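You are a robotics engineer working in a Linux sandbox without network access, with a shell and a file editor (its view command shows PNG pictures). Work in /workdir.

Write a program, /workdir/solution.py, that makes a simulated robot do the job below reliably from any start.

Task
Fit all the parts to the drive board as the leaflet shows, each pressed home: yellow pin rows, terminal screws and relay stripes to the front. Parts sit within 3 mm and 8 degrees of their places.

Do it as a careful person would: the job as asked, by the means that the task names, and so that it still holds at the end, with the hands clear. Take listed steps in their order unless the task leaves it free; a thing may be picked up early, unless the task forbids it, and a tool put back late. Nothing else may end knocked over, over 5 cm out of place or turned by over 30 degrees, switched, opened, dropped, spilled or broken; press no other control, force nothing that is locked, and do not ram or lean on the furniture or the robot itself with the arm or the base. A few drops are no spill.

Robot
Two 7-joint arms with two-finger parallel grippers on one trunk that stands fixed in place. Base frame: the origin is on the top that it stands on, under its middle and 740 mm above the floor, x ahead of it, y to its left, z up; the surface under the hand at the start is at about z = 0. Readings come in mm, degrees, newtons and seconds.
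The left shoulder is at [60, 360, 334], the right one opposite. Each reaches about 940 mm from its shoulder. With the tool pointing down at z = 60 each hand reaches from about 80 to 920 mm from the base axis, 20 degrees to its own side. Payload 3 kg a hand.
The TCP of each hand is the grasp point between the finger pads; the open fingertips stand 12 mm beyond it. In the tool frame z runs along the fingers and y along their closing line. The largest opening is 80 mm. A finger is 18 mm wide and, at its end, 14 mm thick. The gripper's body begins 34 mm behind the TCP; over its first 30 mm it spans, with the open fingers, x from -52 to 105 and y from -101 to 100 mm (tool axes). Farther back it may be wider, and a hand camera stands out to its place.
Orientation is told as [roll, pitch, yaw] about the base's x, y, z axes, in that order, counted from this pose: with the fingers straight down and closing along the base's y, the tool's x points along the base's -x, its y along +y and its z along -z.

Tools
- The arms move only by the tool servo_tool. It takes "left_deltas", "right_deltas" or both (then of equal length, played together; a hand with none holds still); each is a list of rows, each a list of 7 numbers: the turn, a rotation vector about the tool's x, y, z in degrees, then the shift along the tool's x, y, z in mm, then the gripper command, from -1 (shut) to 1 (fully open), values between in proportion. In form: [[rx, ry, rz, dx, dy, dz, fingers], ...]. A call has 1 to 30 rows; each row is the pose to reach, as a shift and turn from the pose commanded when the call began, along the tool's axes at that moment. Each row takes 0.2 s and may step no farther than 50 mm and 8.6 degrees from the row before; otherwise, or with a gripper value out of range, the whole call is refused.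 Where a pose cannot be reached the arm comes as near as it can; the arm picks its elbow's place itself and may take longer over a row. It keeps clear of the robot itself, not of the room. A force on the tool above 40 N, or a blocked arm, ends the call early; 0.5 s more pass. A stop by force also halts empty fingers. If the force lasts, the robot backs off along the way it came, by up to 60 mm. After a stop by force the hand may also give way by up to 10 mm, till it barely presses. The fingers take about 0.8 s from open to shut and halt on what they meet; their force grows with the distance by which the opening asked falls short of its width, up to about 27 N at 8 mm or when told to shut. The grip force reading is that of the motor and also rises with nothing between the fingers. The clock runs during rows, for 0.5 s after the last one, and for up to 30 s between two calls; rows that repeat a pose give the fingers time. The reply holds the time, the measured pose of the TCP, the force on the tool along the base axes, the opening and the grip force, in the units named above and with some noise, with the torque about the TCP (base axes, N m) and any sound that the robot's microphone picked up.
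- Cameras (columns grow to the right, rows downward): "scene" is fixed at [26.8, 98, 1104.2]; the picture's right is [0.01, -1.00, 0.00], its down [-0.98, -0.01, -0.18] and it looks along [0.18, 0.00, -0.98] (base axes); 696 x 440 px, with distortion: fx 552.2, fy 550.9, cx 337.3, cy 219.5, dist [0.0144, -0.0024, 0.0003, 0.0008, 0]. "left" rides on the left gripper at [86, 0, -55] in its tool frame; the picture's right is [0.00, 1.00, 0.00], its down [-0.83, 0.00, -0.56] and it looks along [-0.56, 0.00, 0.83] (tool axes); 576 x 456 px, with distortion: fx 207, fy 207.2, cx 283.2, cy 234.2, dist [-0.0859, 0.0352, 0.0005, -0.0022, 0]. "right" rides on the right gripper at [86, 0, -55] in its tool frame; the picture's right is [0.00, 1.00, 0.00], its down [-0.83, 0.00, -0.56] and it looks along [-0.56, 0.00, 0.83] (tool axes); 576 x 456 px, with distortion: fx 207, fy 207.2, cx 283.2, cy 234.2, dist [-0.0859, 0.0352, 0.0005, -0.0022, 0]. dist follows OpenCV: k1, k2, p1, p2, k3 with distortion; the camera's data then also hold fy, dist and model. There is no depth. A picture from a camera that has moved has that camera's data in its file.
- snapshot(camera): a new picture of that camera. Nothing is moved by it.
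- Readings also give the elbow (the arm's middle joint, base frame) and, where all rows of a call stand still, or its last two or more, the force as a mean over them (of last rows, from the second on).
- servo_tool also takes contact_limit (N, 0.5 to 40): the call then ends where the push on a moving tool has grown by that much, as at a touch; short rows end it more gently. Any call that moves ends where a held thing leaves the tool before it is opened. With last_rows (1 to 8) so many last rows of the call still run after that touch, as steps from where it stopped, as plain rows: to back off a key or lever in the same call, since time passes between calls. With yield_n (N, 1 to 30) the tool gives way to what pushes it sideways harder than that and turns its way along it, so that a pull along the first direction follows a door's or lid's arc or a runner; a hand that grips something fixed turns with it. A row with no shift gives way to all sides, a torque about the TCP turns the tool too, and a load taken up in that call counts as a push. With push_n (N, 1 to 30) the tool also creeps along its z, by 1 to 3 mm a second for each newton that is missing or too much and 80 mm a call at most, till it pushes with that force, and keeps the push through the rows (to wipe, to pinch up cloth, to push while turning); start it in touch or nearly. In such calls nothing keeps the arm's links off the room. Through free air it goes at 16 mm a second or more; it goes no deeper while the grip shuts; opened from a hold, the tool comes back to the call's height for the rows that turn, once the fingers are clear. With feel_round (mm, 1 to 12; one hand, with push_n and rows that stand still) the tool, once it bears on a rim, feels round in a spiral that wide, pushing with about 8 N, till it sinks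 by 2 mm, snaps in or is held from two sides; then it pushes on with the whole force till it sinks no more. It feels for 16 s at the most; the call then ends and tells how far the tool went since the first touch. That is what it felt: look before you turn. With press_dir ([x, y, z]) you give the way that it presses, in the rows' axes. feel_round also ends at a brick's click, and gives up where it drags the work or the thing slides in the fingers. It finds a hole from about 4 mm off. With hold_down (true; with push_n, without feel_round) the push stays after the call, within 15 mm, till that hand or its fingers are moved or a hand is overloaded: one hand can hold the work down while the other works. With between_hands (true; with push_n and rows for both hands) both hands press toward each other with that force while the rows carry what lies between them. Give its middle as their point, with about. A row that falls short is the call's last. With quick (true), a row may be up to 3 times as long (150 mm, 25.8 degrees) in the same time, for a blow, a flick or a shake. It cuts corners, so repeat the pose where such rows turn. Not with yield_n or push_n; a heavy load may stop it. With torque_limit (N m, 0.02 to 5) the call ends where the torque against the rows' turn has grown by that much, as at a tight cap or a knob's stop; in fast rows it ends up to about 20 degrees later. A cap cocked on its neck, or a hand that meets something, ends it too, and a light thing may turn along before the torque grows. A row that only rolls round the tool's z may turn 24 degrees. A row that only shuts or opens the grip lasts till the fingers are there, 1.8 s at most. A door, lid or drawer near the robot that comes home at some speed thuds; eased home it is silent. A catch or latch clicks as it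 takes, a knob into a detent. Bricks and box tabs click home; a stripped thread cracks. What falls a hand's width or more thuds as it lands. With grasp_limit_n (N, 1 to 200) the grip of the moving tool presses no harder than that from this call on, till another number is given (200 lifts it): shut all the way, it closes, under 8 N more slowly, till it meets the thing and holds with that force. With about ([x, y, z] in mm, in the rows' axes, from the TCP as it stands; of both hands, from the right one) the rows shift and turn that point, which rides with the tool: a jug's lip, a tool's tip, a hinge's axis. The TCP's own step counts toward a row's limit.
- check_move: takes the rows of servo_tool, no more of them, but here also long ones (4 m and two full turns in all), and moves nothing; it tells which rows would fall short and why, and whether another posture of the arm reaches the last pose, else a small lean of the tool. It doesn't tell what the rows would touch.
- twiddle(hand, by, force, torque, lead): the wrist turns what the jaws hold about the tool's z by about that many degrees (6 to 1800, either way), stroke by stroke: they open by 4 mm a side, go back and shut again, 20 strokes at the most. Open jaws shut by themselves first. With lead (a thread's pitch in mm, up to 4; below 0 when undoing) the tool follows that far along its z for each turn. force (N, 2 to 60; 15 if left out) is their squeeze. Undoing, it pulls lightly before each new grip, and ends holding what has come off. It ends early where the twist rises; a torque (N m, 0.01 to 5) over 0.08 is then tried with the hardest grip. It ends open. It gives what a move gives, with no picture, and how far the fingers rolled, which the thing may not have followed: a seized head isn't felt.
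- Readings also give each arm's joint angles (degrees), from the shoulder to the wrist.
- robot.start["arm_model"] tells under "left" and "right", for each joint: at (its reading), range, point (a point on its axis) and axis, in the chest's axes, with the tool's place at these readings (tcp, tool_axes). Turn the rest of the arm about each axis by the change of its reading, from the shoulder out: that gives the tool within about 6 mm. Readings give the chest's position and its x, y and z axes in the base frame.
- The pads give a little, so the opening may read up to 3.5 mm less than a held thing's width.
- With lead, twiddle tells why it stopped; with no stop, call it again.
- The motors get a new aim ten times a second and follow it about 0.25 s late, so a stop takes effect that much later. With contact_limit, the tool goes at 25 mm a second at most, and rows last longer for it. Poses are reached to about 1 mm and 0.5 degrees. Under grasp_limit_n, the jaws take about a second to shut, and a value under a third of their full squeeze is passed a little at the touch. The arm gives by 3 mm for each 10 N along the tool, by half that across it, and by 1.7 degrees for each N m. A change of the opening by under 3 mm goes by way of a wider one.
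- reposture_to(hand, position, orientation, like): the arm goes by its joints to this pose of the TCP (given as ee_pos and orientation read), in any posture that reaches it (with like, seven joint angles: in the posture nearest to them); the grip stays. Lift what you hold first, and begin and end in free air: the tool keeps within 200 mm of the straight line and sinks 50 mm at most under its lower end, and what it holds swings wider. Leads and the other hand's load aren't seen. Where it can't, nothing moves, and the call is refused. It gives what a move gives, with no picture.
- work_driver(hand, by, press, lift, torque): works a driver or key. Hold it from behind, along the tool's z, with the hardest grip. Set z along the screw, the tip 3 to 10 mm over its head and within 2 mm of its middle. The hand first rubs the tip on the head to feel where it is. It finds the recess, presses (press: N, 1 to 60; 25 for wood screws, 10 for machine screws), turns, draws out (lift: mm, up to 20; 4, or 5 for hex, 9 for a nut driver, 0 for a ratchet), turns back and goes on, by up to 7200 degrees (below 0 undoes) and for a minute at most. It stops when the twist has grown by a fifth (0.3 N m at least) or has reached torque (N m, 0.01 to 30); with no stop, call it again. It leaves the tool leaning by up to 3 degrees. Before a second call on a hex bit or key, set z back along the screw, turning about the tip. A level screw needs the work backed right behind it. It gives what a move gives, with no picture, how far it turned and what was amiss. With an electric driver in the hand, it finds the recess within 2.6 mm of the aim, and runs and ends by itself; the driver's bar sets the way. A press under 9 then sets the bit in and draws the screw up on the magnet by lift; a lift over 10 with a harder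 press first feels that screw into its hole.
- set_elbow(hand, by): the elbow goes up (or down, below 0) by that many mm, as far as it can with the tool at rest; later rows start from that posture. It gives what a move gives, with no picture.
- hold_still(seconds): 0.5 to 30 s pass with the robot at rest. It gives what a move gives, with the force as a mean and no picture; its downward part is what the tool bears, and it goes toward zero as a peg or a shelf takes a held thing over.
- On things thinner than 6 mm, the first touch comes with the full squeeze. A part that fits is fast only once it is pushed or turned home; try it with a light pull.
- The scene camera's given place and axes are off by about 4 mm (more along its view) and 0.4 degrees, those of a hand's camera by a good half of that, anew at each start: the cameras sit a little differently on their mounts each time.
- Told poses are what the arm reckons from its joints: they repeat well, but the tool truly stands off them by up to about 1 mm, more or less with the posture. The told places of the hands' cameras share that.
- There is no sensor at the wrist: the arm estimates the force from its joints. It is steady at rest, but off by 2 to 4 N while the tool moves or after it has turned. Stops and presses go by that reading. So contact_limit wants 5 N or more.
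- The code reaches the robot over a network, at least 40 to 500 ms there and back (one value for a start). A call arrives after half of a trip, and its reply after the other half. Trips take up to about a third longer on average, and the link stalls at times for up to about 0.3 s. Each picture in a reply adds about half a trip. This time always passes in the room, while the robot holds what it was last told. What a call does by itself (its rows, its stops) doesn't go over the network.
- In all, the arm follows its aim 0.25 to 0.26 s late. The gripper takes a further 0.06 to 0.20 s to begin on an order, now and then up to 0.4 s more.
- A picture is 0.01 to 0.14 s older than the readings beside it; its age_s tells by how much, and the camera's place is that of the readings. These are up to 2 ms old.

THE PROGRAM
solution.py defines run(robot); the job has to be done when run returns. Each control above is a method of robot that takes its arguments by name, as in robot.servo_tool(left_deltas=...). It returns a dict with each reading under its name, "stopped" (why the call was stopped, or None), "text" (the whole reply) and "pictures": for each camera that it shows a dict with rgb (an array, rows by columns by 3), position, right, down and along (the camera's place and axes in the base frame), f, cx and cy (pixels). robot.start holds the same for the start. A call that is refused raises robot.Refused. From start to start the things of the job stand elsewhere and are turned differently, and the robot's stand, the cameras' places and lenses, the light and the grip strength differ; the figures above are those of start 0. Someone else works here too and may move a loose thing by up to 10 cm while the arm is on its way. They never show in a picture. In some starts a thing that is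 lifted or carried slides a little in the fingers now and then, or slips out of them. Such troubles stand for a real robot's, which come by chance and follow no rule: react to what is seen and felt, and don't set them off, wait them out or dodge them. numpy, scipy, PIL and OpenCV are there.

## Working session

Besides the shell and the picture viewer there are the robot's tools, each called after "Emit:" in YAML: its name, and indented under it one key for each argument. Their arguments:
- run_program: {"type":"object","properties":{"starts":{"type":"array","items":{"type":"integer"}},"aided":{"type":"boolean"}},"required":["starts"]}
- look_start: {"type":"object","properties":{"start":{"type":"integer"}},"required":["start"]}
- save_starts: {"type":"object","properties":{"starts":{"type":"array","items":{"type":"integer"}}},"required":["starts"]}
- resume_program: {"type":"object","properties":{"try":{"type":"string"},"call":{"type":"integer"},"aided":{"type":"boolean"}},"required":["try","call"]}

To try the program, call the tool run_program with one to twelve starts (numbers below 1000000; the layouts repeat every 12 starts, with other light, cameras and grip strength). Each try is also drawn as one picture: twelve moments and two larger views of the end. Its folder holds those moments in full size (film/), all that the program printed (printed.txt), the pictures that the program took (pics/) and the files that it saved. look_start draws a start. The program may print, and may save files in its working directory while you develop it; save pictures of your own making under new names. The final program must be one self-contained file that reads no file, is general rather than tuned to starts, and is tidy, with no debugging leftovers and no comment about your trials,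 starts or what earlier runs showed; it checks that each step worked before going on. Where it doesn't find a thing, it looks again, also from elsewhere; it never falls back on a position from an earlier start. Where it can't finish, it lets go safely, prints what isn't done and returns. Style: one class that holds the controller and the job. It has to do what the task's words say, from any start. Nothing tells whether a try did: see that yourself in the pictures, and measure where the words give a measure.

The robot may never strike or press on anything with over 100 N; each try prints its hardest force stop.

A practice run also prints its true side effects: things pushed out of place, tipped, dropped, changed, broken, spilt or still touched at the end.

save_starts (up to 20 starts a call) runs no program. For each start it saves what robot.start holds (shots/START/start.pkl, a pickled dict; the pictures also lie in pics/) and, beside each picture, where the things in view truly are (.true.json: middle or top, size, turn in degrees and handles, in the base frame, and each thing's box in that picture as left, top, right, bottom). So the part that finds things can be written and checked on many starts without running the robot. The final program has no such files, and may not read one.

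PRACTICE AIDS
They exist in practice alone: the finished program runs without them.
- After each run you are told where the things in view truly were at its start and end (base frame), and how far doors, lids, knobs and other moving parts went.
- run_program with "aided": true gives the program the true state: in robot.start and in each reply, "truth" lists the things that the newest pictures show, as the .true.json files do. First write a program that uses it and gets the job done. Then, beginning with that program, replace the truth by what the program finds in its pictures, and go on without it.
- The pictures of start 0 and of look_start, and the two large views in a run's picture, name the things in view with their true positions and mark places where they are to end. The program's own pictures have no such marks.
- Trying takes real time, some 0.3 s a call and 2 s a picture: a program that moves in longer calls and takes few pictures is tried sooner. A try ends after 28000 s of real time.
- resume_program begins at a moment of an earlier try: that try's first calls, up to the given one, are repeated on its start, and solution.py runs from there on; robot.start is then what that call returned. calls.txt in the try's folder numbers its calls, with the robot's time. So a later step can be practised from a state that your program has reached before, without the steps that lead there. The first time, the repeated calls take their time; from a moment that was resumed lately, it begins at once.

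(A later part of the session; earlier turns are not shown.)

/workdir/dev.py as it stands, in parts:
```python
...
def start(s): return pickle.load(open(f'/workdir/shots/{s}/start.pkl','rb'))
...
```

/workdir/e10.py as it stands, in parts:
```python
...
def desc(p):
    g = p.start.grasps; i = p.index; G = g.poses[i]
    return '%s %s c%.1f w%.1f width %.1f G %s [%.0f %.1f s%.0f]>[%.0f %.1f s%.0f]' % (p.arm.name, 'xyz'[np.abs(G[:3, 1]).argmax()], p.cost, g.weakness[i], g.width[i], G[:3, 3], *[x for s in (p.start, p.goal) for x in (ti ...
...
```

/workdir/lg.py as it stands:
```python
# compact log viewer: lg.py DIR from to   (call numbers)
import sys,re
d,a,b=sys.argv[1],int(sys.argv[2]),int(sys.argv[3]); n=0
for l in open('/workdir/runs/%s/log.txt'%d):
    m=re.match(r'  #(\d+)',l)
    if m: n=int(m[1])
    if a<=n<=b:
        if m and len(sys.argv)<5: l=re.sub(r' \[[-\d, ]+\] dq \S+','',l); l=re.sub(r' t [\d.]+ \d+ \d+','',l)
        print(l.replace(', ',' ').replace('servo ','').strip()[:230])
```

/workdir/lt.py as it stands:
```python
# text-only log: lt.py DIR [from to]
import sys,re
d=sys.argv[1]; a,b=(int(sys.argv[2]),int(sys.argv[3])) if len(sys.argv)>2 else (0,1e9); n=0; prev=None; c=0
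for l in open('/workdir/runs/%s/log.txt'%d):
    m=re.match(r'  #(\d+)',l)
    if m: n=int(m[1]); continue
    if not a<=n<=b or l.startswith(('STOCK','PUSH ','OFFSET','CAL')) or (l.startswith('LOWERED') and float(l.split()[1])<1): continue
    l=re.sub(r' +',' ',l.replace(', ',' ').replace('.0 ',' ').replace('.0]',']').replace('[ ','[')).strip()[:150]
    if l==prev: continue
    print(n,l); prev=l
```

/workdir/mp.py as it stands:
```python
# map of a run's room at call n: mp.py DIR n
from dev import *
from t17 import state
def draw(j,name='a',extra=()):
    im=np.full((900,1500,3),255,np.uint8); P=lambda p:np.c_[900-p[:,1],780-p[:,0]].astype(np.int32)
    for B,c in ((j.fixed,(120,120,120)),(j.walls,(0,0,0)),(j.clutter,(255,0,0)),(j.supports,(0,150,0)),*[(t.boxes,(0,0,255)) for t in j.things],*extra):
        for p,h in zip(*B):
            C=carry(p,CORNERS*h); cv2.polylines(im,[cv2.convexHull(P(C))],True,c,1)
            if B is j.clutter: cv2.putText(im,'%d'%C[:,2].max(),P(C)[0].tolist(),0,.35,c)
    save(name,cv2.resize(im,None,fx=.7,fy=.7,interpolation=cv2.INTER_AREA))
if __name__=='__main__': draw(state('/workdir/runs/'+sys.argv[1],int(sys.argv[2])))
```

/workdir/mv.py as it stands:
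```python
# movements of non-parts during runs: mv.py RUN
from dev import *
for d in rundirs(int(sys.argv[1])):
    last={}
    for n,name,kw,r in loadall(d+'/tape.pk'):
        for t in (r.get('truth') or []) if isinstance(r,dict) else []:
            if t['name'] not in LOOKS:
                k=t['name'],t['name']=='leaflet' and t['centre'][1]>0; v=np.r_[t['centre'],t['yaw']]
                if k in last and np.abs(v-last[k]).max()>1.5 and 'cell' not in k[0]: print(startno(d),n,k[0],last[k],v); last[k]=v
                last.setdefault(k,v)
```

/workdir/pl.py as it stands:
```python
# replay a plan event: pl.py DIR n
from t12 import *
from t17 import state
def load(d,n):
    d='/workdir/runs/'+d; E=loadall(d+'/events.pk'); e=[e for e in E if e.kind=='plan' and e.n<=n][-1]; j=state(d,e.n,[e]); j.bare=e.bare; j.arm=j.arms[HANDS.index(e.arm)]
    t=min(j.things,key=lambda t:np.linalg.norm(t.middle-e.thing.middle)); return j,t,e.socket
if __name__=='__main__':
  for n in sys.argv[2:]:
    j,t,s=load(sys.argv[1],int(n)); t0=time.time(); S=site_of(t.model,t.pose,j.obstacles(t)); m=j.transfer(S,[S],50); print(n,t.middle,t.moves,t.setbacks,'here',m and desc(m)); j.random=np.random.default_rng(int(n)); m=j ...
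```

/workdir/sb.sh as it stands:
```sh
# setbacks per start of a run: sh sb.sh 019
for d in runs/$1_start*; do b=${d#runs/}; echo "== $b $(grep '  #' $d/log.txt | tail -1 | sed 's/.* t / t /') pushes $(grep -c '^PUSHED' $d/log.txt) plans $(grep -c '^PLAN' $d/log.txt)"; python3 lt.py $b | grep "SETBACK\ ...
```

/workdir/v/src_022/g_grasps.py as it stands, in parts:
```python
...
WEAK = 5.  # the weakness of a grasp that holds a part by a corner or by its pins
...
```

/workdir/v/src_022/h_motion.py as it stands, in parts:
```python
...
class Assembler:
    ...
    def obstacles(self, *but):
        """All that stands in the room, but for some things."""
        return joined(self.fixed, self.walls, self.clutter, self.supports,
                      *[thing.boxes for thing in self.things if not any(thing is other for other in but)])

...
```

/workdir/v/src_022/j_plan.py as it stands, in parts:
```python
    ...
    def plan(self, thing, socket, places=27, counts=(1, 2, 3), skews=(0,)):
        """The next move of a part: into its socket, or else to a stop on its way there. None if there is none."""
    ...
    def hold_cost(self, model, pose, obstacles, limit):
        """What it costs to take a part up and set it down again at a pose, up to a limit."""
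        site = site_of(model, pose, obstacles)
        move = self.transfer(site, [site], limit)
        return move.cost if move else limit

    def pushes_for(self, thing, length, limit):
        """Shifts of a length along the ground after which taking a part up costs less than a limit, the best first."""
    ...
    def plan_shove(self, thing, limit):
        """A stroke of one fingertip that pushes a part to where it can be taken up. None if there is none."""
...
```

Emit:
run_program:
  starts: [140,139,141,136,137,132,134,138]
  aided: true

```text
start 140: the program ran to its end; ended at 2456 s after 1206 calls; force stops 0; side effects: none; picture: runs/022_start140/film.png
truly, at the start (base frame, mm): purple gyro module middle [197.0, 419.0, 5.0], turned -83.0 degrees; white radio module middle [228.0, 575.0, 6.0], turned -16.0 degrees; red driver module middle [382.0, 742.0, -2.0], turned -180.0 degrees; green terminal plug middle [358.0, -43.0, 10.0], turned 130.0 degrees; red driver module middle [205.0, 515.0, 11.0], turned 106.0 degrees; green terminal plug middle [457.0, 113.0, 10.0], turned 156.0 degrees; red driver module middle [297.0, 564.0, 25.0], turned -117.0 degrees; green terminal plug middle [171.0, 10.0, 10.0], turned 81.0 degrees; orange terminal plug middle [454.0, 43.0, 10.0], turned 52.0 degrees; black relay middle [358.0, 202.0, 24.0], turned 97.0 degrees; black relay middle [376.0, 78.0, 23.0], turned 90.0 degrees; red blade fuse middle [178.0, 179.0, 2.0], turned -4.0 degrees; blue blade fuse middle [438.0, 275.0, 2.0], turned 120.0 degrees; yellow blade fuse middle [133.0, -41.0, 2.0], turned 50.0 degrees; leaflet middle [608.0, 351.0, 133.0], turned -94.0 degrees; module pad middle [375.0, 621.0, 7.0], turned -92.0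 degrees
truly, at the end (base frame, mm): blue processor module middle [278.0, 406.0, 30.0], turned -90.0 degrees; purple gyro module middle [278.0, 348.0, 29.0], turned -90.0 degrees; white radio module middle [278.0, 298.0, 31.0], turned -90.0 degrees; red driver module middle [328.0, 344.0, 35.0], turned -90.0 degrees; green terminal plug middle [374.0, 344.0, 32.0], turned -91.0 degrees; red driver module middle [328.0, 384.0, 35.0], turned -90.0 degrees; green terminal plug middle [373.0, 424.0, 32.0], turned -90.0 degrees; red driver module middle [328.0, 424.0, 35.0], turned -91.0 degrees; green terminal plug middle [374.0, 384.0, 32.0], turned -90.0 degrees; orange terminal plug middle [374.0, 250.0, 32.0], turned -90.0 degrees; black relay middle [372.0, 298.0, 40.0], turned -90.0 degrees; black relay middle [327.0, 298.0, 40.0], turned -90.0 degrees; red blade fuse middle [338.0, 250.0, 33.0], turned -90.0 degrees; blue blade fuse middle [306.0, 251.0, 34.0], turned -90.0 degrees; yellow blade fuse middle [274.0, 250.0, 33.0], turned -90.0 degrees

start 139: the program ran to its end; ended at 3738 s after 1670 calls; force stops 0; side effects: none; picture: runs/022_start139/film.png
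truly, at the start (base frame, mm): blue processor module middle [84.0, 582.0, 7.0], turned 104.0 degrees; purple gyro module middle [410.0, 472.0, 5.0], turned 142.0 degrees; white radio module middle [185.0, 658.0, 6.0], turned -87.0 degrees; red driver module middle [366.0, 526.0, 11.0], turned 97.0 degrees; green terminal plug middle [449.0, -75.0, 10.0], turned 166.0 degrees; red driver module middle [297.0, 498.0, 25.0], turned -137.0 degrees; green terminal plug middle [149.0, 256.0, 10.0], turned -135.0 degrees; red driver module middle [229.0, 593.0, 25.0], turned -38.0 degrees; green terminal plug middle [228.0, -104.0, 10.0], turned -116.0 degrees; orange terminal plug middle [379.0, 324.0, 10.0], turned -49.0 degrees; black relay middle [353.0, 91.0, 23.0], turned -92.0 degrees; black relay middle [351.0, 39.0, 23.0], turned 88.0 degrees; red blade fuse middle [42.0, 218.0, 2.0], turned 44.0 degrees; blue blade fuse middle [198.0, 148.0, 8.0], turned 151.0 degrees; yellow blade fuse middle [128.0, -65.0, 2.0], turned 31.0 degrees; leaflet middle [520.0, 198.0, 133.0], turned -93.0 degrees
truly, at the end (base frame, mm): blue processor module middle [228.0, 356.0, 31.0], turned -90.0 degrees; purple gyro module middle [228.0, 299.0, 29.0], turned -90.0 degrees; white radio module middle [228.0, 248.0, 31.0], turned -90.0 degrees; red driver module middle [278.0, 334.0, 35.0], turned -90.0 degrees; green terminal plug middle [324.0, 375.0, 32.0], turned -90.0 degrees; red driver module middle [278.0, 374.0, 34.0], turned -90.0 degrees; green terminal plug middle [324.0, 294.0, 32.0], turned -90.0 degrees; red driver module middle [278.0, 294.0, 35.0], turned -89.0 degrees; green terminal plug middle [324.0, 334.0, 32.0], turned -90.0 degrees; orange terminal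 plug middle [324.0, 200.0, 32.0], turned -91.0 degrees; black relay middle [322.0, 248.0, 40.0], turned -90.0 degrees; black relay middle [278.0, 248.0, 41.0], turned -90.0 degrees; red blade fuse middle [288.0, 200.0, 33.0], turned -90.0 degrees; blue blade fuse middle [256.0, 200.0, 33.0], turned -90.0 degrees; yellow blade fuse middle [224.0, 200.0, 33.0], turned -90.0 degrees

start 141: the program ran to its end; ended at 2052 s after 981 calls; force stops 1, the hardest at 40 N; side effects: none; picture: runs/022_start141/film.png
truly, at the start (base frame, mm): blue processor module middle [456.0, 445.0, 7.0], turned -126.0 degrees; purple gyro module middle [260.0, 606.0, 5.0], turned -158.0 degrees; white radio module middle [554.0, 458.0, 6.0], turned 116.0 degrees; red driver module middle [334.0, 397.0, 11.0], turned -79.0 degrees; green terminal plug middle [468.0, -58.0, 10.0], turned 24.0 degrees; red driver module middle [394.0, 635.0, 7.0], turned 85.0 degrees; green terminal plug middle [249.0, 87.0, 10.0], turned 110.0 degrees; red driver module middle [248.0, 398.0, 11.0], turned -89.0 degrees; green terminal plug middle [479.0, 141.0, 10.0], turned 87.0 degrees; orange terminal plug middle [310.0, 87.0, 10.0], turned 168.0 degrees; black relay middle [376.0, 30.0, 23.0], turned -90.0 degrees; black relay middle [413.0, -146.0, 18.0], turned -91.0 degrees; red blade fuse middle [214.0, 187.0, 2.0], turned -84.0 degrees; blue blade fuse middle [108.0, 19.0, 2.0], turned 176.0 degrees; yellow blade fuse middle [178.0, 205.0, 2.0], turned -150.0 degrees; leaflet middle [630.0, 179.0, 133.0], turned -92.0 degrees
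truly, at the end (base frame, mm): blue processor module middle [278.0, 307.0, 31.0], turned -90.0 degrees; purple gyro module middle [278.0, 248.0, 29.0], turned -90.0 degrees; white radio module middle [278.0, 198.0, 31.0], turned -90.0 degrees; red driver module middle [328.0, 324.0, 35.0], turned -90.0 degrees; green terminal plug middle [374.0, 245.0, 32.0], turned -90.0 degrees; red driver module middle [328.0, 244.0, 35.0], turned -90.0 degrees; green terminal plug middle [374.0, 284.0, 32.0], turned -90.0 degrees; red driver module middle [328.0, 284.0, 35.0], turned -90.0 degrees; green terminal plug middle [374.0, 324.0, 32.0], turned -90.0 degrees; orange terminal plug middle [374.0, 150.0, 32.0], turned -90.0 degrees; black relay middle [372.0, 198.0, 40.0], turned -90.0 degrees; black relay middle [328.0, 198.0, 40.0], turned -90.0 degrees; red blade fuse middle [338.0, 150.0, 33.0], turned -90.0 degrees; blue blade fuse middle [306.0, 151.0, 34.0], turned -90.0 degrees; yellow blade fuse middle [274.0, 150.0, 34.0], turned 90.0 degrees

start 136: the program ran to its end; ended at 2182 s after 1126 calls; force stops 0; side effects: none; picture: runs/022_start136/film.png
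truly, at the start (base frame, mm): blue processor module middle [189.0, 699.0, 21.0], turned 167.0 degrees; purple gyro module middle [127.0, 613.0, 5.0], turned -168.0 degrees; white radio module middle [385.0, 678.0, 6.0], turned -174.0 degrees; red driver module middle [378.0, 545.0, 11.0], turned 135.0 degrees; green terminal plug middle [271.0, -31.0, 10.0], turned 5.0 degrees; red driver module middle [150.0, 448.0, 11.0], turned -93.0 degrees; green terminal plug middle [403.0, 409.0, 10.0], turned 36.0 degrees; red driver module middle [125.0, 544.0, 11.0], turned 39.0 degrees; green terminal plug middle [479.0, 195.0, 10.0], turned 144.0 degrees; orange terminal plug middle [415.0, 259.0, 10.0], turned 45.0 degrees; black relay middle [291.0, 221.0, 12.0], turned -169.0 degrees; black relay middle [311.0, 119.0, 23.0], turned 93.0 degrees; red blade fuse middle [160.0, 161.0, 2.0], turned 9.0 degrees; blue blade fuse middle [36.0, 98.0, 2.0], turned -45.0 degrees; yellow blade fuse middle [406.0, 314.0, 2.0], turned -134.0 degrees; leaflet middle [504.0, -245.0, 133.0], turned -90.0 degrees
truly, at the end (base frame, mm): blue processor module middle [228.0, 456.0, 30.0], turned -90.0 degrees; purple gyro module middle [228.0, 398.0, 29.0], turned -90.0 degrees; white radio module middle [228.0, 348.0, 29.0], turned -90.0 degrees; red driver module middle [278.0, 474.0, 35.0], turned -90.0 degrees; green terminal plug middle [324.0, 394.0, 32.0], turned -90.0 degrees; red driver module middle [278.0, 394.0, 35.0], turned -90.0 degrees; green terminal plug middle [324.0, 474.0, 32.0], turned -90.0 degrees; red driver module middle [278.0, 434.0, 35.0], turned -90.0 degrees; green terminal plug middle [324.0, 434.0, 32.0], turned -89.0 degrees; orange terminal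 plug middle [324.0, 300.0, 32.0], turned -90.0 degrees; black relay middle [322.0, 348.0, 40.0], turned -90.0 degrees; black relay middle [278.0, 348.0, 40.0], turned -90.0 degrees; red blade fuse middle [288.0, 300.0, 34.0], turned -90.0 degrees; blue blade fuse middle [256.0, 300.0, 33.0], turned -90.0 degrees; yellow blade fuse middle [224.0, 300.0, 34.0], turned -90.0 degrees

start 137: the program ran to its end; ended at 2035 s after 945 calls; force stops 1, the hardest at 40 N; side effects: none; picture: runs/022_start137/film.png
truly, at the start (base frame, mm): blue processor module middle [350.0, 458.0, 21.0], turned -14.0 degrees; purple gyro module middle [133.0, 468.0, 5.0], turned 77.0 degrees; white radio module middle [198.0, 277.0, 6.0], turned -31.0 degrees; red driver module middle [419.0, 597.0, 11.0], turned -91.0 degrees; red driver module middle [447.0, 417.0, 11.0], turned -25.0 degrees; green terminal plug middle [252.0, 99.0, 16.0], turned -120.0 degrees; red driver module middle [452.0, 519.0, 11.0], turned -8.0 degrees; green terminal plug middle [408.0, -112.0, 10.0], turned 140.0 degrees; orange terminal plug middle [440.0, 20.0, 10.0], turned 14.0 degrees; black relay middle [342.0, 102.0, 24.0], turned -101.0 degrees; black relay middle [336.0, -47.0, 23.0], turned 86.0 degrees; red blade fuse middle [402.0, 30.0, 2.0], turned 133.0 degrees; blue blade fuse middle [446.0, -48.0, 2.0], turned 97.0 degrees; yellow blade fuse middle [154.0, 83.0, 2.0], turned 134.0 degrees; leaflet middle [586.0, 161.0, 133.0], turned -92.0 degrees; module pad middle [320.0, 502.0, 7.0], turned -90.0 degrees
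truly, at the end (base frame, mm): blue processor module middle [278.0, 306.0, 31.0], turned -90.0 degrees; purple gyro module middle [278.0, 248.0, 29.0], turned -90.0 degrees; white radio module middle [278.0, 198.0, 30.0], turned -90.0 degrees; red driver module middle [328.0, 244.0, 35.0], turned -90.0 degrees; green terminal plug middle [374.0, 244.0, 32.0], turned -90.0 degrees; red driver module middle [328.0, 324.0, 35.0], turned -90.0 degrees; green terminal plug middle [374.0, 324.0, 32.0], turned -90.0 degrees; red driver module middle [328.0, 284.0, 35.0], turned -91.0 degrees; green terminal plug middle [374.0, 284.0, 32.0], turned -90.0 degrees; orange terminal plug middle [374.0, 150.0, 32.0], turned -90.0 degrees; black relay middle [372.0, 198.0, 40.0], turned -90.0 degrees; black relay middle [328.0, 198.0, 40.0], turned -90.0 degrees; red blade fuse middle [338.0, 150.0, 34.0], turned -90.0 degrees; blue blade fuse middle [306.0, 150.0, 33.0], turned 90.0 degrees; yellow blade fuse middle [274.0, 150.0, 33.0], turned 90.0 degrees

start 132: the program ran to its end; ended at 1998 s after 961 calls; force stops 0; side effects: none; picture: runs/022_start132/film.png
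truly, at the start (base frame, mm): blue processor module middle [225.0, 228.0, 20.0], turned -19.0 degrees; purple gyro module middle [417.0, 501.0, 5.0], turned 83.0 degrees; red driver module middle [445.0, 360.0, 11.0], turned 20.0 degrees; green terminal plug middle [214.0, 157.0, 6.0], turned 84.0 degrees; red driver module middle [442.0, 452.0, 11.0], turned -9.0 degrees; green terminal plug middle [256.0, -167.0, 10.0], turned -68.0 degrees; red driver module middle [418.0, 19.0, 11.0], turned 131.0 degrees; green terminal plug middle [149.0, 106.0, 10.0], turned 160.0 degrees; orange terminal plug middle [185.0, -167.0, 10.0], turned 58.0 degrees; black relay middle [428.0, -66.0, 23.0], turned -90.0 degrees; black relay middle [426.0, -244.0, 18.0], turned -82.0 degrees; red blade fuse middle [290.0, -275.0, 2.0], turned 140.0 degrees; blue blade fuse middle [475.0, -54.0, 2.0], turned -94.0 degrees; yellow blade fuse middle [417.0, 45.0, 2.0], turned 43.0 degrees; leaflet middle [584.0, 209.0, 133.0], turned -87.0 degrees; module pad middle [320.0, 402.0, 7.0], turned -90.0 degrees
truly, at the end (base frame, mm): blue processor module middle [278.0, 206.0, 31.0], turned -90.0 degrees; purple gyro module middle [278.0, 148.0, 29.0], turned -90.0 degrees; white radio module middle [278.0, 98.0, 30.0], turned -91.0 degrees; red driver module middle [328.0, 224.0, 35.0], turned -90.0 degrees; green terminal plug middle [374.0, 224.0, 32.0], turned -90.0 degrees; red driver module middle [328.0, 144.0, 35.0], turned -90.0 degrees; green terminal plug middle [374.0, 144.0, 32.0], turned -90.0 degrees; red driver module middle [328.0, 184.0, 35.0], turned -90.0 degrees; green terminal plug middle [374.0, 184.0, 32.0], turned -90.0 degrees; orange terminal plug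 middle [374.0, 50.0, 32.0], turned -90.0 degrees; black relay middle [372.0, 98.0, 40.0], turned -90.0 degrees; black relay middle [328.0, 98.0, 40.0], turned -91.0 degrees; red blade fuse middle [338.0, 50.0, 34.0], turned 90.0 degrees; blue blade fuse middle [306.0, 50.0, 33.0], turned -90.0 degrees; yellow blade fuse middle [274.0, 50.0, 34.0], turned 90.0 degrees

start 134: the program ran to its end; ended at 3184 s after 1295 calls; force stops 0; side effects: none; picture: runs/022_start134/film.png
truly, at the start (base frame, mm): blue processor module middle [398.0, 294.0, 10.0], turned -22.0 degrees; purple gyro module middle [246.0, 453.0, 19.0], turned 159.0 degrees; white radio module middle [193.0, 300.0, 6.0], turned 138.0 degrees; red driver module middle [440.0, 379.0, 8.0], turned 133.0 degrees; green terminal plug middle [478.0, -123.0, 10.0], turned 10.0 degrees; red driver module middle [421.0, 474.0, 11.0], turned -36.0 degrees; green terminal plug middle [221.0, -270.0, 10.0], turned -49.0 degrees; red driver module middle [336.0, 522.0, 11.0], turned 9.0 degrees; green terminal plug middle [83.0, -65.0, 10.0], turned 7.0 degrees; orange terminal plug middle [449.0, 62.0, 10.0], turned -92.0 degrees; black relay middle [398.0, -25.0, 12.0], turned 1.0 degrees; black relay middle [382.0, -132.0, 23.0], turned 89.0 degrees; red blade fuse middle [461.0, 21.0, 2.0], turned -50.0 degrees; blue blade fuse middle [412.0, 191.0, 6.0], turned 10.0 degrees; yellow blade fuse middle [287.0, -14.0, 2.0], turned 40.0 degrees; leaflet middle [605.0, 187.0, 133.0], turned -86.0 degrees
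truly, at the end (base frame, mm): blue processor module middle [278.0, 206.0, 30.0], turned -90.0 degrees; purple gyro module middle [278.0, 148.0, 29.0], turned -91.0 degrees; white radio module middle [278.0, 98.0, 31.0], turned -90.0 degrees; red driver module middle [328.0, 224.0, 35.0], turned -90.0 degrees; green terminal plug middle [374.0, 224.0, 32.0], turned -90.0 degrees; red driver module middle [328.0, 184.0, 35.0], turned -89.0 degrees; green terminal plug middle [374.0, 144.0, 32.0], turned -90.0 degrees; red driver module middle [328.0, 144.0, 35.0], turned -90.0 degrees; green terminal plug middle [374.0, 184.0, 32.0], turned -90.0 degrees; orange terminal plug middle [374.0, 50.0, 32.0], turned -90.0 degrees; black relay middle [372.0, 98.0, 40.0], turned -90.0 degrees; black relay middle [328.0, 98.0, 40.0], turned -90.0 degrees; red blade fuse middle [338.0, 50.0, 33.0], turned -90.0 degrees; blue blade fuse middle [418.0, 226.0, 2.0], turned -1.0 degrees; yellow blade fuse middle [274.0, 50.0, 33.0], turned 90.0 degrees
Not done: a blue blade fuse is not fitted.

start 138: the program ran to its end; ended at 2081 s after 1001 calls; force stops 0; side effects: none; picture: runs/022_start138/film.png
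truly, at the start (base frame, mm): blue processor module middle [444.0, 633.0, 7.0], turned -4.0 degrees; purple gyro module middle [305.0, 584.0, 19.0], turned 21.0 degrees; white radio module middle [209.0, 608.0, 6.0], turned -63.0 degrees; red driver module middle [205.0, 564.0, 11.0], turned 68.0 degrees; green terminal plug middle [401.0, 217.0, 16.0], turned -173.0 degrees; red driver module middle [242.0, 737.0, 4.0], turned -180.0 degrees; green terminal plug middle [460.0, 247.0, 10.0], turned -111.0 degrees; red driver module middle [395.0, 468.0, 17.0], turned -99.0 degrees; green terminal plug middle [87.0, 225.0, 10.0], turned 123.0 degrees; orange terminal plug middle [418.0, 182.0, 10.0], turned 74.0 degrees; black relay middle [346.0, 94.0, 23.0], turned -91.0 degrees; black relay middle [346.0, 42.0, 23.0], turned 89.0 degrees; red blade fuse middle [383.0, 115.0, 2.0], turned 81.0 degrees; blue blade fuse middle [456.0, 148.0, 2.0], turned -160.0 degrees; yellow blade fuse middle [411.0, 336.0, 6.0], turned 171.0 degrees; leaflet middle [620.0, 291.0, 133.0], turned -95.0 degrees
truly, at the end (base frame, mm): blue processor module middle [278.0, 406.0, 30.0], turned -90.0 degrees; purple gyro module middle [278.0, 348.0, 30.0], turned -90.0 degrees; white radio module middle [278.0, 298.0, 30.0], turned -90.0 degrees; red driver module middle [328.0, 384.0, 35.0], turned -90.0 degrees; green terminal plug middle [374.0, 384.0, 32.0], turned -90.0 degrees; red driver module middle [328.0, 344.0, 35.0], turned -90.0 degrees; green terminal plug middle [374.0, 424.0, 32.0], turned -90.0 degrees; red driver module middle [328.0, 424.0, 35.0], turned -89.0 degrees; green terminal plug middle [374.0, 344.0, 32.0], turned -90.0 degrees; orange terminal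 plug middle [374.0, 250.0, 32.0], turned -90.0 degrees; black relay middle [372.0, 298.0, 40.0], turned -90.0 degrees; black relay middle [328.0, 298.0, 40.0], turned -90.0 degrees; red blade fuse middle [338.0, 250.0, 33.0], turned -90.0 degrees; blue blade fuse middle [306.0, 250.0, 33.0], turned -90.0 degrees; yellow blade fuse middle [274.0, 250.0, 34.0], turned -90.0 degrees
```

```bash
cd /workdir && sh sb.sh 022 22 2>&1 | cut -c1-150; python mv.py 022
```

```text
== 022_start132  t 1997.5 2586 464  pushes 16 plans 18
1 86 no camera can get a view
1 125 NUDGE white radio module [194.2 424.3 5.2] left [20. -34.6 0. ] c27.4 o3 t-17
1 281 PRESS
1 392 NUDGE red driver module [441.8 451.7 11.3] left [-20. -34.6 0. ] c8 o79 t5
1 456 NUDGE yellow blade fuse [417.2 44.8 2. ] left [-0. -40. 0.] c11.6 o39 t10
1 683 the green terminal plug is not where it was seen
1 833 the black relay is not where it was seen
1 883 no camera can get a view
== 022_start134  t 3184.1 3441 723  pushes 14 plans 21
1 86 no camera can get a view
1 501 NUDGE yellow blade fuse [286.7 -14.4 2.2] left [-38.6 -10.4 0. ] c9.3 o59 t-4
1 561 NUDGE blue blade fuse [412.3 191.3 5.1] right [10.4 38.6 0. ] c11 o79 t25
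9 578 there is no way to take up the blue blade fuse
1 685 UNFILLED blue blade fuse
1 712 no camera can get a view
1 732 no blue blade fuse is to be seen
1 732 UNFILLED blue blade fuse
1 1110 no camera can get a view
9 1144 there is no way to take up the blue blade fuse
1 1284 no camera can get a view
1 1291 no blue blade fuse is to be seen
1 1291 UNFILLED blue blade fuse
== 022_start136  t 2182.0 2733 447  pushes 15 plans 22
1 139 no camera can get a view
1 421 the left arm finds no way there
1 733 NUDGE red blade fuse [160.6 160.7 2.5] right [-10.4 38.6 0. ] c9.7 o50 t4
== 022_start137  t 2034.7 2705 558  pushes 15 plans 19
1 103 no camera can get a view
1 133 the left arm finds no way there
1 218 the fingers missed the purple gyro module
== 022_start138  t 2081.1 2715 504  pushes 15 plans 22
1 122 no camera can get a view
1 624 NUDGE blue blade fuse [456.5 148.3 1.8] right [-40. 0. 0.] c12.9 o5 t-16
== 022_start139  t 3738.1 4337 1405  pushes 16 plans 31
1 123 no camera can get a view
1 228 the right arm stopped: the held thing left the tool
1 242 the white radio module is not where it was seen
1 520 the red driver module has left the fingers
1 522 the left arm stopped: the held thing left the tool
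1 554 no camera can get a view
1 554 NUDGE red driver module [376.5 337.2 10.9] right [28.3 28.3 0. ] c30.1 o50 t38
1 578 the orange terminal plug is not where it was seen
1 578 NUDGE red driver module [386.4 350. 6.9] right [-18.1 67.6 0. ] c16.2 o42 t-7
1 866 NUDGE red blade fuse [41.9 218.5 1.6] right [38.6 -10.4 0. ] c15.2 o34 t-28
1 997 NUDGE orange terminal plug [416.1 293.9 9.4] right [-35. -60.6 0. ] c23.3 o79 t-22
1 1014 the orange terminal plug is not where it was seen
1 1051 NUDGE orange terminal plug [411. 272. 9.9] right [-34.6 -20. 0. ] c29.9 o74 t-23
1 1078 NUDGE orange terminal plug [409.8 268.2 10. ] right [-34.6 -20. 0. ] c25.4 o79 t-27
1 1101 NUDGE orange terminal plug [407.6 262.3 9.5] right [-28.3 -28.3 0. ] c22.3 o79 t-26
1 1218 the right arm finds no way there
1 1233 the left arm finds no way there
1 1242 NUDGE green terminal plug [148.4 256.4 9.3] right [-20. -34.6 0. ] c9.9 o70 t-18
1 1273 the right arm stopped: the held thing left the tool
1 1282 no camera can get a view
1 1288 NUDGE green terminal plug [448.9 -74.8 9.5] left [-40. 0. 0.] c13.8 o58 t-13
1 1386 the fingers missed the green terminal plug
== 022_start140  t 2455.5 2986 595  pushes 18 plans 21
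1 14 the right arm finds no way there
1 130 no camera can get a view
1 336 PRESS
2 520 there is no way to take up the red driver module
1 540 NUDGE red driver module [381.5 741.8 -0.3] left [120. 0. 0.] c32.8 o79 t-29
1 570 the red driver module has moved
1 577 no camera can get a view
1 773 the blue blade fuse has moved
1 788 the blue blade fuse is not where it was seen
1 808 NUDGE blue blade fuse [347.6 93.1 17.2] left [34.6 20. 0. ] c7.7 o61 t-3
1 824 NUDGE blue blade fuse [378.8 99.3 16.9] left [-34.6 20. 0. ] c7.3 o71 t-9
== 022_start141  t 2051.9 2517 422  pushes 15 plans 19
1 134 no camera can get a view
1 210 the purple gyro module has moved
1 231 the purple gyro module is not where it was seen
1 235 no camera can get a view
1 411 the right arm stopped: the force on the tool passed its limit at 40 N (the readings are from after the stop); t
1 467 NUDGE red driver module [394.4 634.8 6.2] left [40. 0. 0.] c14.7 o76 t-33
1 651 the right arm stopped: the held thing left the tool
1 669 NUDGE red blade fuse [111.1 175.2 1.9] right [28.3 -28.3 0. ] c9.6 o34 t13
```

```bash
cd /workdir && python lt.py 022_start134 550 620 | cut -c1-160; cat > c.py <<'E'
from pl import *
for n in sys.argv[2:]:
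    j,t,s=load(sys.argv[1],int(n)); t0=time.time()
    m=j.plan(t,s); h=j.hold_cost(t.model,t.pose,j.obstacles(t),47); print(n,t.middle,'hold %.1f'%h,m and desc(m),'%.0fs'%(time.time()-t0),flush=True)
    if not m or m.start.grasps.weakness[m.index]>WEAK:
        for l in (40,70,120): print([(round(float(c),1),p[:2].round().tolist()) for c,p in j.pushes_for(t,l,h-2)])
        k=j.plan_shove(t,h-2); print('   ',k and (k.push,k.cost),'%.0fs'%(time.time()-t0))
E
python c.py 022_start134 562 579; python mp.py 022_start134 579
```

```text
561 FIT blue blade fuse e1.5 c1.8 r0.00 a0 [412.3 191.3 5.1] [9.3 91.4] TRUE [412 191 6] 10 90
561 NUDGE blue blade fuse [412.3 191.3 5.1] right [10.4 38.6 0. ] c11 o79 t25
578 FIT blue blade fuse e1.7 c1.7 r0.00 a0 rest [418.8 225.6 2.2] [178.8 86.3] TRUE [418 226 2] -1 87
578 SETBACK there is no way to take up the blue blade fuse
588 FIT blue blade fuse e1.3 c1.7 r0.00 a0 rest [418.6 225.6 2.1] [179.4 86.3] TRUE [418 226 2] -1 87
588 SETBACK there is no way to take up the blue blade fuse
594 FIT blue blade fuse e1.5 c1.8 r0.00 a0 rest [418.6 225.3 2.2] [178.9 86.3] TRUE [418 226 2] -1 87
594 SETBACK there is no way to take up the blue blade fuse
616 FIT blue blade fuse e1.4 c1.8 r0.00 a0 rest [418.1 225.8 2.1] [-0.7 86.3] TRUE [418 226 2] -1 87
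616 SETBACK there is no way to take up the blue blade fuse
562 [412.27 191.34   5.07] hold 6.6 l z c22.0 w5.4 [19 0.6 s18]>[19 0.2 s13] @[202 -47   6] t91 8s
[(5.0, [39.0, 10.0]), (5.0, [35.0, 20.0]), (5.0, [28.0, 28.0]), (5.0, [20.0, 35.0]), (5.0, [10.0, 39.0]), (5.0, [10.0, -39.0]), (5.0, [20.0, -35.0]), (5.0, [28.0, -28.0]), (5.0, [35.0, -20.0]), (5.0, [39.0, -10.0]), (5.0, [40.0, 0.0])]
[(5.0, [35.0, 61.0]), (5.0, [18.0, 68.0]), (5.0, [18.0, -68.0]), (5.0, [35.0, -61.0]), (5.1, [49.0, -49.0])]
[(5.0, [31.0, 116.0])]
    (array([10.35, 38.64,  0.  ]), 11.562459931693038) 34s
579 [418.76 225.57   2.17] hold 47.0 None 0s
[]
[]
[]
    None 9s
```

View /workdir/v/a.png

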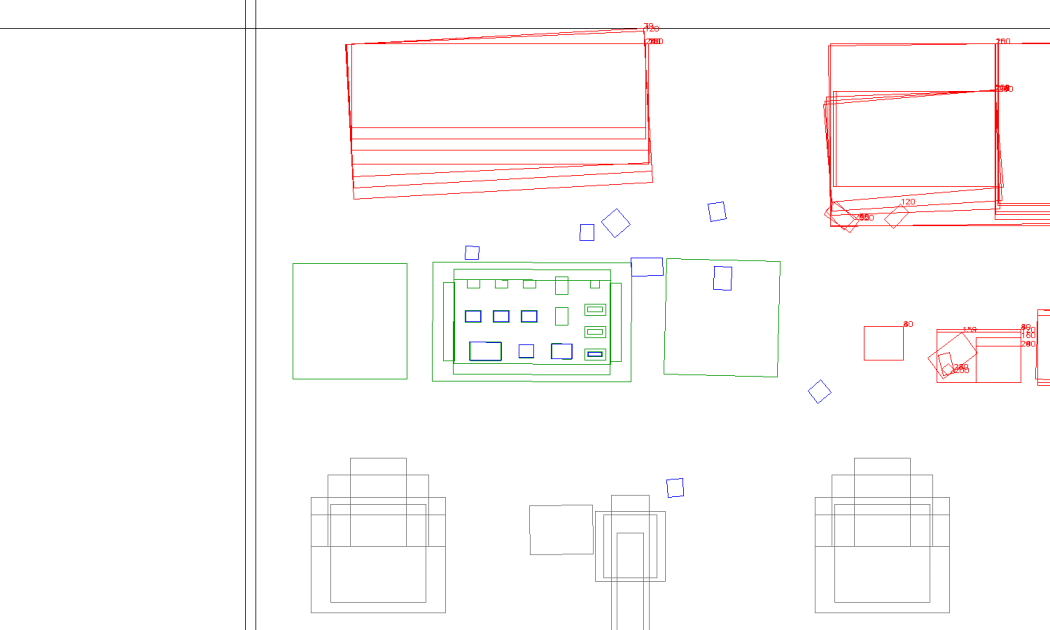

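```bash
cd /workdir && python lg.py 022_start141 396 425 | cut -c1-260; grep -n "passed its limit" runs/022_start137/log.txt | cut -c1-400;  python lg.py 022_start137 205 222 | cut -c1-220
```

```text
#396 r 2 [300.9 425.4 70.2] [17.0 -26.3 40.4] F [1.8 -0.3 -1.5] w 0.0 30.7
#398 r 2 [300.5 425.1 110.3] [17.0 -26.4 40.4] F [1.4 0.1 -4.4] w 0.0 31.0
#399 repos r 0 [422.7 306.6 200.6] [2.0 -19.0 142.2] F [1.0 1.8 0.9] w 0.0 31.1
#400 repos r 0 [194.5 402.1 102.3] [-21.5 -30.9 -155.5] F [1.5 2.0 0.9] w 0.0 30.5
#401 r 1 [195.0 402.2 85.2] [-21.5 -31.0 -155.7] F [0.0 0.3 0.3] w 0.0 30.8
#403 r 3 [205.4 363.0 74.3] [-22.3 -37.0 -169.3] F [-1.3 2.8 -0.7] w 0.0 30.6
FIT red driver module e1.1 c0.9 r0.32 a0 rest [247.8 398.5  10.7] [-89.2   0. ] TRUE [248.0 398.0 11.0] -89.0 0
PLAN right x c9.8 w4.6 width 9.0 G [-2.  -2.1 34.3] [15 0.1 s110]>[15 1.9 s13] SOCKET
#405 r 3 [205.9 362.5 134.1] [-22.2 -36.9 -169.2] F [0.5 1.2 -0.1] w 36.1 0.1
#406 repos r 0 [447.6 303.5 313.8] [0.9 -2.0 20.6] F [0.1 -1.2 -2.4] w 36.1 0.1
#407 repos r 0 [245.0 400.4 93.7] [0.1 15.0 0.9] F [0.7 -2.5 -1.0] w 36.1 0.0
#408 r 1 [246.2 400.4 65.3] [0.1 15.0 0.8] F [-0.1 -2.5 -1.8] w 36.1 0.1
AGAIN  d [ 0.1 -0.   0. ] r [ 0.2  0.  -0.8] e1.3 c1.0 [247.7 398.5  10.7] [-88.4   0. ] TRUE [248.0 398.0 11.0] -89.0 0
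#410 r 11 [246.0 400.2 35.6] [0.1 15.0 0.8] F [1.1 -0.7 1.3] w 36.1 0.1
LOWERED 0.2
#411 r 1 [245.9 400.4 36.3] [0.1 15.0 0.8] F [1.4 0.8 2.5] w 0.0 31.0 stopped in row 1 (right hand): the force on the tool passed its limit at 40 N (the readings are from after the stop); the commanded pose is now the measured one
SETBACK the right arm stopped: stopped in row 1 (right hand): the force on the tool passed its limit at 40 N (the readings are from after the stop); the commanded pose is now the measured one
#412 r 3 [246.5 400.1 95.6] [0.0 15.0 0.8] F [0.8 0.0 -0.8] w 0.0 30.5
#413 repos r 0 [394.1 351.3 185.4] [2.9 5.7 11.4] F [0.2 -0.1 -1.5] w 0.0 31.0
#414 repos r 0 [317.2 399.1 96.2] [-3.9 -25.4 41.0] F [2.3 3.0 -1.4] w 0.0 31.5
#415 r 2 [317.4 399.1 57.7] [-3.9 -25.4 40.8] F [2.9 0.8 -1.1] w 0.0 30.8
#417 r 2 [317.4 398.7 96.8] [-3.9 -25.3 40.8] F [0.4 3.0 -1.1] w 0.0 30.7
#418 repos r 0 [320.2 390.6 142.5] [-5.5 -18.9 147.2] F [-0.6 3.1 0.7] w 0.0 31.1
#419 repos r 0 [217.9 437.3 96.0] [-16.9 -27.5 171.7] F [-0.6 5.3 0.7] w 0.0 31.2
#420 r 2 [217.3 437.9 58.7] [-16.9 -27.6 171.6] F [0.3 2.5 0.4] w 0.0 31.1
#422 r 2 [218.0 438.0 98.6] [-16.8 -27.6 171.5] F [-0.2 5.2 0.7] w 0.0 31.4
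#423 repos r 0 [443.2 215.5 246.9] [6.5 8.2 88.0] F [-1.0 2.3 1.9] w 0.0 30.3
#424 repos r 0 [325.0 415.0 83.8] [11.7 -6.4 -14.7] F [1.3 0.4 -1.3] w 0.0 31.0
#425 r 1 [325.1 415.2 55.3] [11.7 -6.4 -14.6] F [0.9 0.6 -1.9] w 0.0 31.3
FIT red driver module e1.3 c1.1 r0.36 a0 rest [247.3 397.9  10.7] [-89.4   0. ] TRUE [248.0 398.0 11.0] -89.0 0
PLAN right x c8.6 w4.6 width 9.0 G [-2.  -2.1 34.3] [-15 0.1 s70]>[-15 1.9 s13] SOCKET
331:  #340 servo l 6 [277.9, 307.8, 43.2] [-0.1, -3.5, 90.1] [6, 15, 28, 164, 116, -11, 8] dq 4.0 F [1.6, -1.0, 1.9] w 24.4 45.5 stopped in row 6 (left hand): the force on the tool passed its limit at 40 N (the readings are from after the stop); the commanded pose is now the measured one t 760.5 1358 402 
#206 l 1 [145.8 543.4 37.7] [19.5 -6.7 94.1] F [-0.1 -3.4 -0.2] w 0.0 34.5
FIT purple gyro module e1.8 c1.3 r0.75 a0 rest [132.8 468.1   5.7] [76.1  0. ] TRUE [133.0 468.0 5.0] 77.0 0
PLAN left x c18.4 w2.7 width 21.0 G [-0.  -3.3 17.2] [45 2.0 s143]>[45 1.0 s88] skew30 @[152 200   0] t0
#208 l 2 [146.2 543.7 87.9] [19.5 -6.9 93.9] F [-0.2 -1.4 0.4] w 37.9 0.1
#209 repos l 0 [372.7 533.3 86.7] [-13.3 -8.0 78.4] F [-0.9 -2.0 -1.1] w 37.9 0.1
#210 repos l 0 [462.6 488.6 113.5] [-25.0 -4.3 47.4] F [-0.8 -0.6 0.1] w 37.9 0.1
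#211 repos l 0 [427.0 428.3 128.6] [-20.0 11.0 16.6] F [-0.4 -0.4 -0.1] w 37.9 0.0
#212 repos l 0 [189.1 438.0 98.7] [-0.1 45.2 16.2] F [0.2 -1.8 1.6] w 37.9 0.1
#213 l 3 [135.7 468.5 47.5] [-0.2 45.3 16.1] F [1.3 -0.8 1.6] w 37.9 0.0
AGAIN  d [0.3 0.4 0.3] r [-0.3  0.   0.3] e0.6 c1.2 [132.3 468.3   5.7] [75.8  0. ] TRUE [133.0 468.0 5.0] 77.0 0
#215 l 11 [135.9 468.9 17.5] [0.0 45.2 16.2] F [-1.3 -1.2 0.0] w 37.9 0.1
LOWERED -0.1
#216 l 1 [135.8 468.9 17.5] [-0.1 45.2 16.2] F [-1.3 -1.2 0.0] w 25.3 45.0
#217 l 1 [135.8 468.9 17.5] [-0.1 45.2 16.2] F [-1.1 -1.2 0.0] w 38.4 0.1
#218 l 5 [135.4 468.5 47.5] [-0.1 45.1 16.1] F [-1.1 -0.8 0.0] w 38.4 0.2
SETBACK the fingers missed the purple gyro module
#219 l 3 [188.5 438.0 98.2] [0.1 45.0 16.1] F [-0.5 -1.3 0.8] w 0.0 31.3
#220 repos l 0 [309.3 381.9 115.2] [-8.2 23.7 20.7] F [-1.6 -0.4 -0.5] w 0.0 30.8
#221 repos l 0 [402.7 315.7 168.2] [-19.7 5.9 27.9] F [-1.5 -0.3 -0.9] w 0.0 31.3
#222 repos l 0 [366.6 505.2 108.1] [-16.1 -6.3 67.3] F [-1.6 -0.8 -0.7] w 0.0 31.3
```

```bash
cd /workdir; cat e11.py | head -40; python lg.py 022_start134 574 580 | cut -c1-150; grep -c REFUSED runs/022_start134/log.txt; sed -n 574,582p runs/022_start134/calls.txt | cut -c1-150; grep CAL runs/022_start134/log.txt; cat src/d_parts.py
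```

```text
def run(robot):
    h = 'left' if robot.start['left_grip_width'] > 2 else 'right'
    q0 = np.array(robot.start[h + '_joint angles'])
    q1 = np.array(min([([58,2,-34,158,-63,17,57], [83,13,-58,153,-125,-25,64]), ([28,24,23,127,-15,33,52], [11,-14,17,91,2,102,-17]), ([124,16,-82,146,-138,3,-115], [77,14,-22,129,-87,11,-52]), ([56,65,22,60,11,47,102], [65,31,-5,102,-36,43,-61])], key=lambda c: np.abs(q0 - c[0]).max())[1], float)
    def to(f):
        q = q0 + (q1 - q0) * f; pose = arm_shape(h, q)[0][0] @ DOWN
        try:
            r = robot.reposture_to(hand=h, position=pose[:3, 3].tolist(), orientation=Rotation.from_matrix(pose[:3, :3]).as_euler('xyz', degrees=True).tolist(), like=q.tolist())
            print(f, 'ok', r['time'], np.round(r[h + '_joint angles'] - q)); return True
        except robot.Refused as e: print(f, e)
    print(q0, robot.start['time'])
    at = 0
    for k in range(8):
        for f in (1, .75, .5, .25, .1):
            if to(at + (1 - at) * f): at = at + (1 - at) * f; break
        else: break
        if at == 1: break
#574 r 11 [393.4 301.9 45.9] [-6.2 -15.5 143.7] F [-0.1 1.9 1.8] w 0.0 25.5
#576 r 10 [397.7 287.1 62.5] [-18.9 -24.7 95.0] F [2.0 -2.7 1.5] w 0.0 25.3
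#578 r 18 [472.3 265.4 37.4] [7.6 -17.8 -5.6] F [0.1 -3.0 3.7] w 0.0 25.2
FIT blue blade fuse e1.7 c1.7 r0.00 a0 rest [418.8 225.6   2.2] [178.8  86.3] TRUE [418.0 226.0 2.0] -1.0 87
SETBACK there is no way to take up the blue blade fuse
#580 r 1 [467.1 245.9 44.8] [7.7 -17.8 -5.5] F [0.7 -1.3 2.8] w 0.0 25.2
1
574 1425.6 s snapshot
575 1429.1 s servo_tool
576 1429.5 s snapshot
577 1434.7 s servo_tool
578 1435.1 s snapshot
579 1443.5 s servo_tool
580 1444.0 s snapshot
581 1447.9 s servo_tool
582 1448.3 s snapshot
CAL left [0. 0. 0.] [-0.  0. -0.] [ 0.1 -0.4 -4.2] [-0.2  0.1 -0.1] [320.1 139.8  21.5] [  0.    0.  -90.1]
CAL right [-0.2  0.1  0.5] [ 0.   0.1 -0.1] [ 1.2 -1.1 -5.7] [-0.4 -0.   0.1] [320.1 139.8  21.5] [  0.    0.  -90.1]


# ---------------------------------------------------------------- the parts
# A part's frame lies in the middle of its lower end and is turned like the board's when it is fitted.
# Its looks are rows of (colour, x0, x1, y0, y1, z0, z1).

COLOURS = dict(
    blue=(20, 63, 154), purple=(102, 35, 138), beige=(215, 190, 155), red=(150, 12, 10), yellow=(200, 145, 25),
    orange=(225, 98, 18), green=(65, 158, 78), black=(36, 33, 32), silver=(210, 198, 185), gold=(150, 115, 60))
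PITCH = 2.54


def block(colour, x, y, length, width, z0, z1):
    return colour, x - length / 2, x + length / 2, y - width / 2, y + width / 2, z0, z1


def module(colour, length, rows, pins, *fittings):
    looks = [block(colour, 0, 0, length, rows + PITCH, 8.5, 10.1)]
    for strip, y in (('yellow', -rows / 2), ('black', rows / 2)):
        looks += [block(strip, 0, y, pins * PITCH, 2.3, *heights) for heights in ((6, 8.5), (10.1, 10.9))]
        looks += [block('gold', (pin - (pins - 1) / 2) * PITCH, y, .7, .7, 0, 6) for pin in range(pins)]
    return looks + [block(*fitting) for fitting in fittings]


def plug(colour, poles):
    looks = [block(colour, 0, 0, poles * 5 - .2, 12, 8, 20), block(colour, 0, -1, poles * 5 - 1.6, 5, 0, 8),
             block(colour, 0, 2.5, poles * 5 - 4.6, 2, 0, 8)]
    for x in (np.arange(poles) - (poles - 1) / 2) * 5:
        looks += [block('silver', x, -6.3, 3, .8, 13.2, 16), block('black', x, 1.35, 3, 4.3, 20, 20.05),
                  block('silver', x, 2.3, 2.6, 1.4, 20, 20.1)]
    return looks


def fuse(colour):
    return [block(colour, 0, 0, 18.5, 3.9, 6.5, 17.2), block(colour, 0, 0, 18.5, 5.3, 17.2, 18.7),
            block('silver', -4.6, 0, 5.2, .6, 0, 6.5), block('silver', 4.6, 0, 5.2, .6, 0, 6.5)]


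def relay():
    return [block('black', 0, 0, 15.2, 22.8, 9, 35), block('silver', 0, -8, 13.5, 4.8, 35, 35.1),
            block('silver', 0, 7.5, 6.3, .8, 0, 9), block('silver', 0, .5, 6.3, .8, 0, 9),
            block('gold', -4.5, -7, .8, 4.8, 0, 9), block('gold', 4.5, -7, .8, 4.8, 0, 9),
            *[block('silver', x, y, length, 3.5, 35, 35.1) for x, length in ((-2.5, 4.8), (3.4, 2.4)) for y in (0, 5.6)]]


LOOKS = {  # those that are easiest to tell come first
    'green terminal plug': plug('green', 3),
    'blue processor module': module('blue', 45, 22.86, 16, ('black', 2, 0, 9, 9, 10.1, 11.5),
                                    ('silver', -19.4, 0, 7.4, 9, 10.1, 13), ('silver', -9, 3.9, 3.7, 3.4, 10.1, 11.3)),
    'purple gyro module': module('purple', 21, 15.24, 7, ('black', -4, 0, 4.1, 4.6, 10.1, 11)),
    'blue blade fuse': fuse('blue'), 'yellow blade fuse': fuse('yellow'), 'orange terminal plug': plug('orange', 2),
    'white radio module': module('beige', 30, 17.78, 10, ('silver', -5, 0, 16, 12.2, 10.1, 12.5)),
    'red blade fuse': fuse('red'), 'black relay': relay(),
    'red driver module': module('red', 20.6, 12.7, 8, ('silver', -2, 0, 9, 9, 10.1, 12.7),
                                *[('silver', 2 * fin - 2, 0, 1, 9, 12.7, 22.3) for fin in range(-2, 3)],
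                                ('silver', 7.2, 0, 2.7, 2.7, 10.1, 11.4))}


def spread_directions(count):
    height = 1 - (2 * np.arange(count) + 1) / count
    angle = np.arange(count) * np.pi * (3 - np.sqrt(5))
    return np.column_stack([np.sqrt(1 - height ** 2) * f(angle) for f in (np.cos, np.sin)] + [height])


SIGHTS = spread_directions(150)


def rests_of(corners):
    """The directions that point up when a body rests on level ground; its corners are told from its centre."""
    planes = np.unique(ConvexHull(corners).equations.round(3), axis=0)
    feet = -planes[:, :3] * planes[:, 3:]
    ups = -unit(planes[(feet @ planes[:, :3].T + planes[:, 3]).max(1) < .05, :3])
    ups = ups[np.argsort(-(ups @ corners.T).min(1))]
    return ups[~np.tril(ups @ ups.T > .99, -1).any(1)]


@functools.cache
def model_of(name):
    """A part's blocks, and spots on its surface with the area that each shows from every side."""
    looks = LOOKS[name]
    spans = np.array([row[1:] for row in looks], np.float32).reshape(-1, 3, 2)
    low, high = spans[..., 0], spans[..., 1]
    model = Record(name=name, low=low, high=high, middle=(low.min(0) + high.max(0)) / 2,
                   colours=np.array([list(COLOURS).index(row[0]) for row in looks]),
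                   corners=(low + high)[:, None] / 2 + CORNERS * (high - low)[:, None] / 2)
    model.radius = np.linalg.norm(model.corners - model.middle, axis=-1).max()
    model.boxes = boxes_of(np.c_[low.min(0), high.max(0)])
    model.blocks = boxes_of(spans)
    model.twins = [np.eye(4)] + [turn(Z, 180)] * ('fuse' in name)
    model.stem = low[low[:, 2] > 0, 2].min()  # how far it may stand in a socket or in a pad's slot
    model.body = boxes_of(spans[low[:, 2] > 0])
    model.centre = np.average((low + high) / 2, 0, (high - low).prod(1))
    model.rests = rests_of(model.corners.reshape(-1, 3) - model.centre)
    spots = []
    for index, axis, side in itertools.product(range(len(looks)), range(3), (-1, 1)):
        size = high[index] - low[index]
        counts = np.where(np.arange(3) == axis, 1, np.ceil(size / (model.radius / 6.5))).astype(int)
        shares = (np.indices(counts).reshape(3, -1).T + .5) / counts
        shares[:, axis] = .5 + .51 * side
        area = size.prod() / size[axis] / len(shares)
        if np.median(size) > 1 and area > .5:
            spots += [(low[index] + share * size, side * area * np.eye(3)[axis], index) for share in shares]
    spots, normals, owners = (np.array(column) for column in zip(*spots))
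    shown = np.maximum(SIGHTS @ normals.T, 0)
    for index in set(owners):
        enter, leave = ray_spans(spots, SIGHTS[:, None], low[index], high[index])
        shown[enter < leave] = 0
    seen = shown.any(0)
    model.spots, model.shown = spots[seen].astype(np.float32), shown[:, seen].astype(np.float32)
    model.spot_colours, model.area = model.colours[owners[seen]], shown.sum(1).mean()
    return model
```

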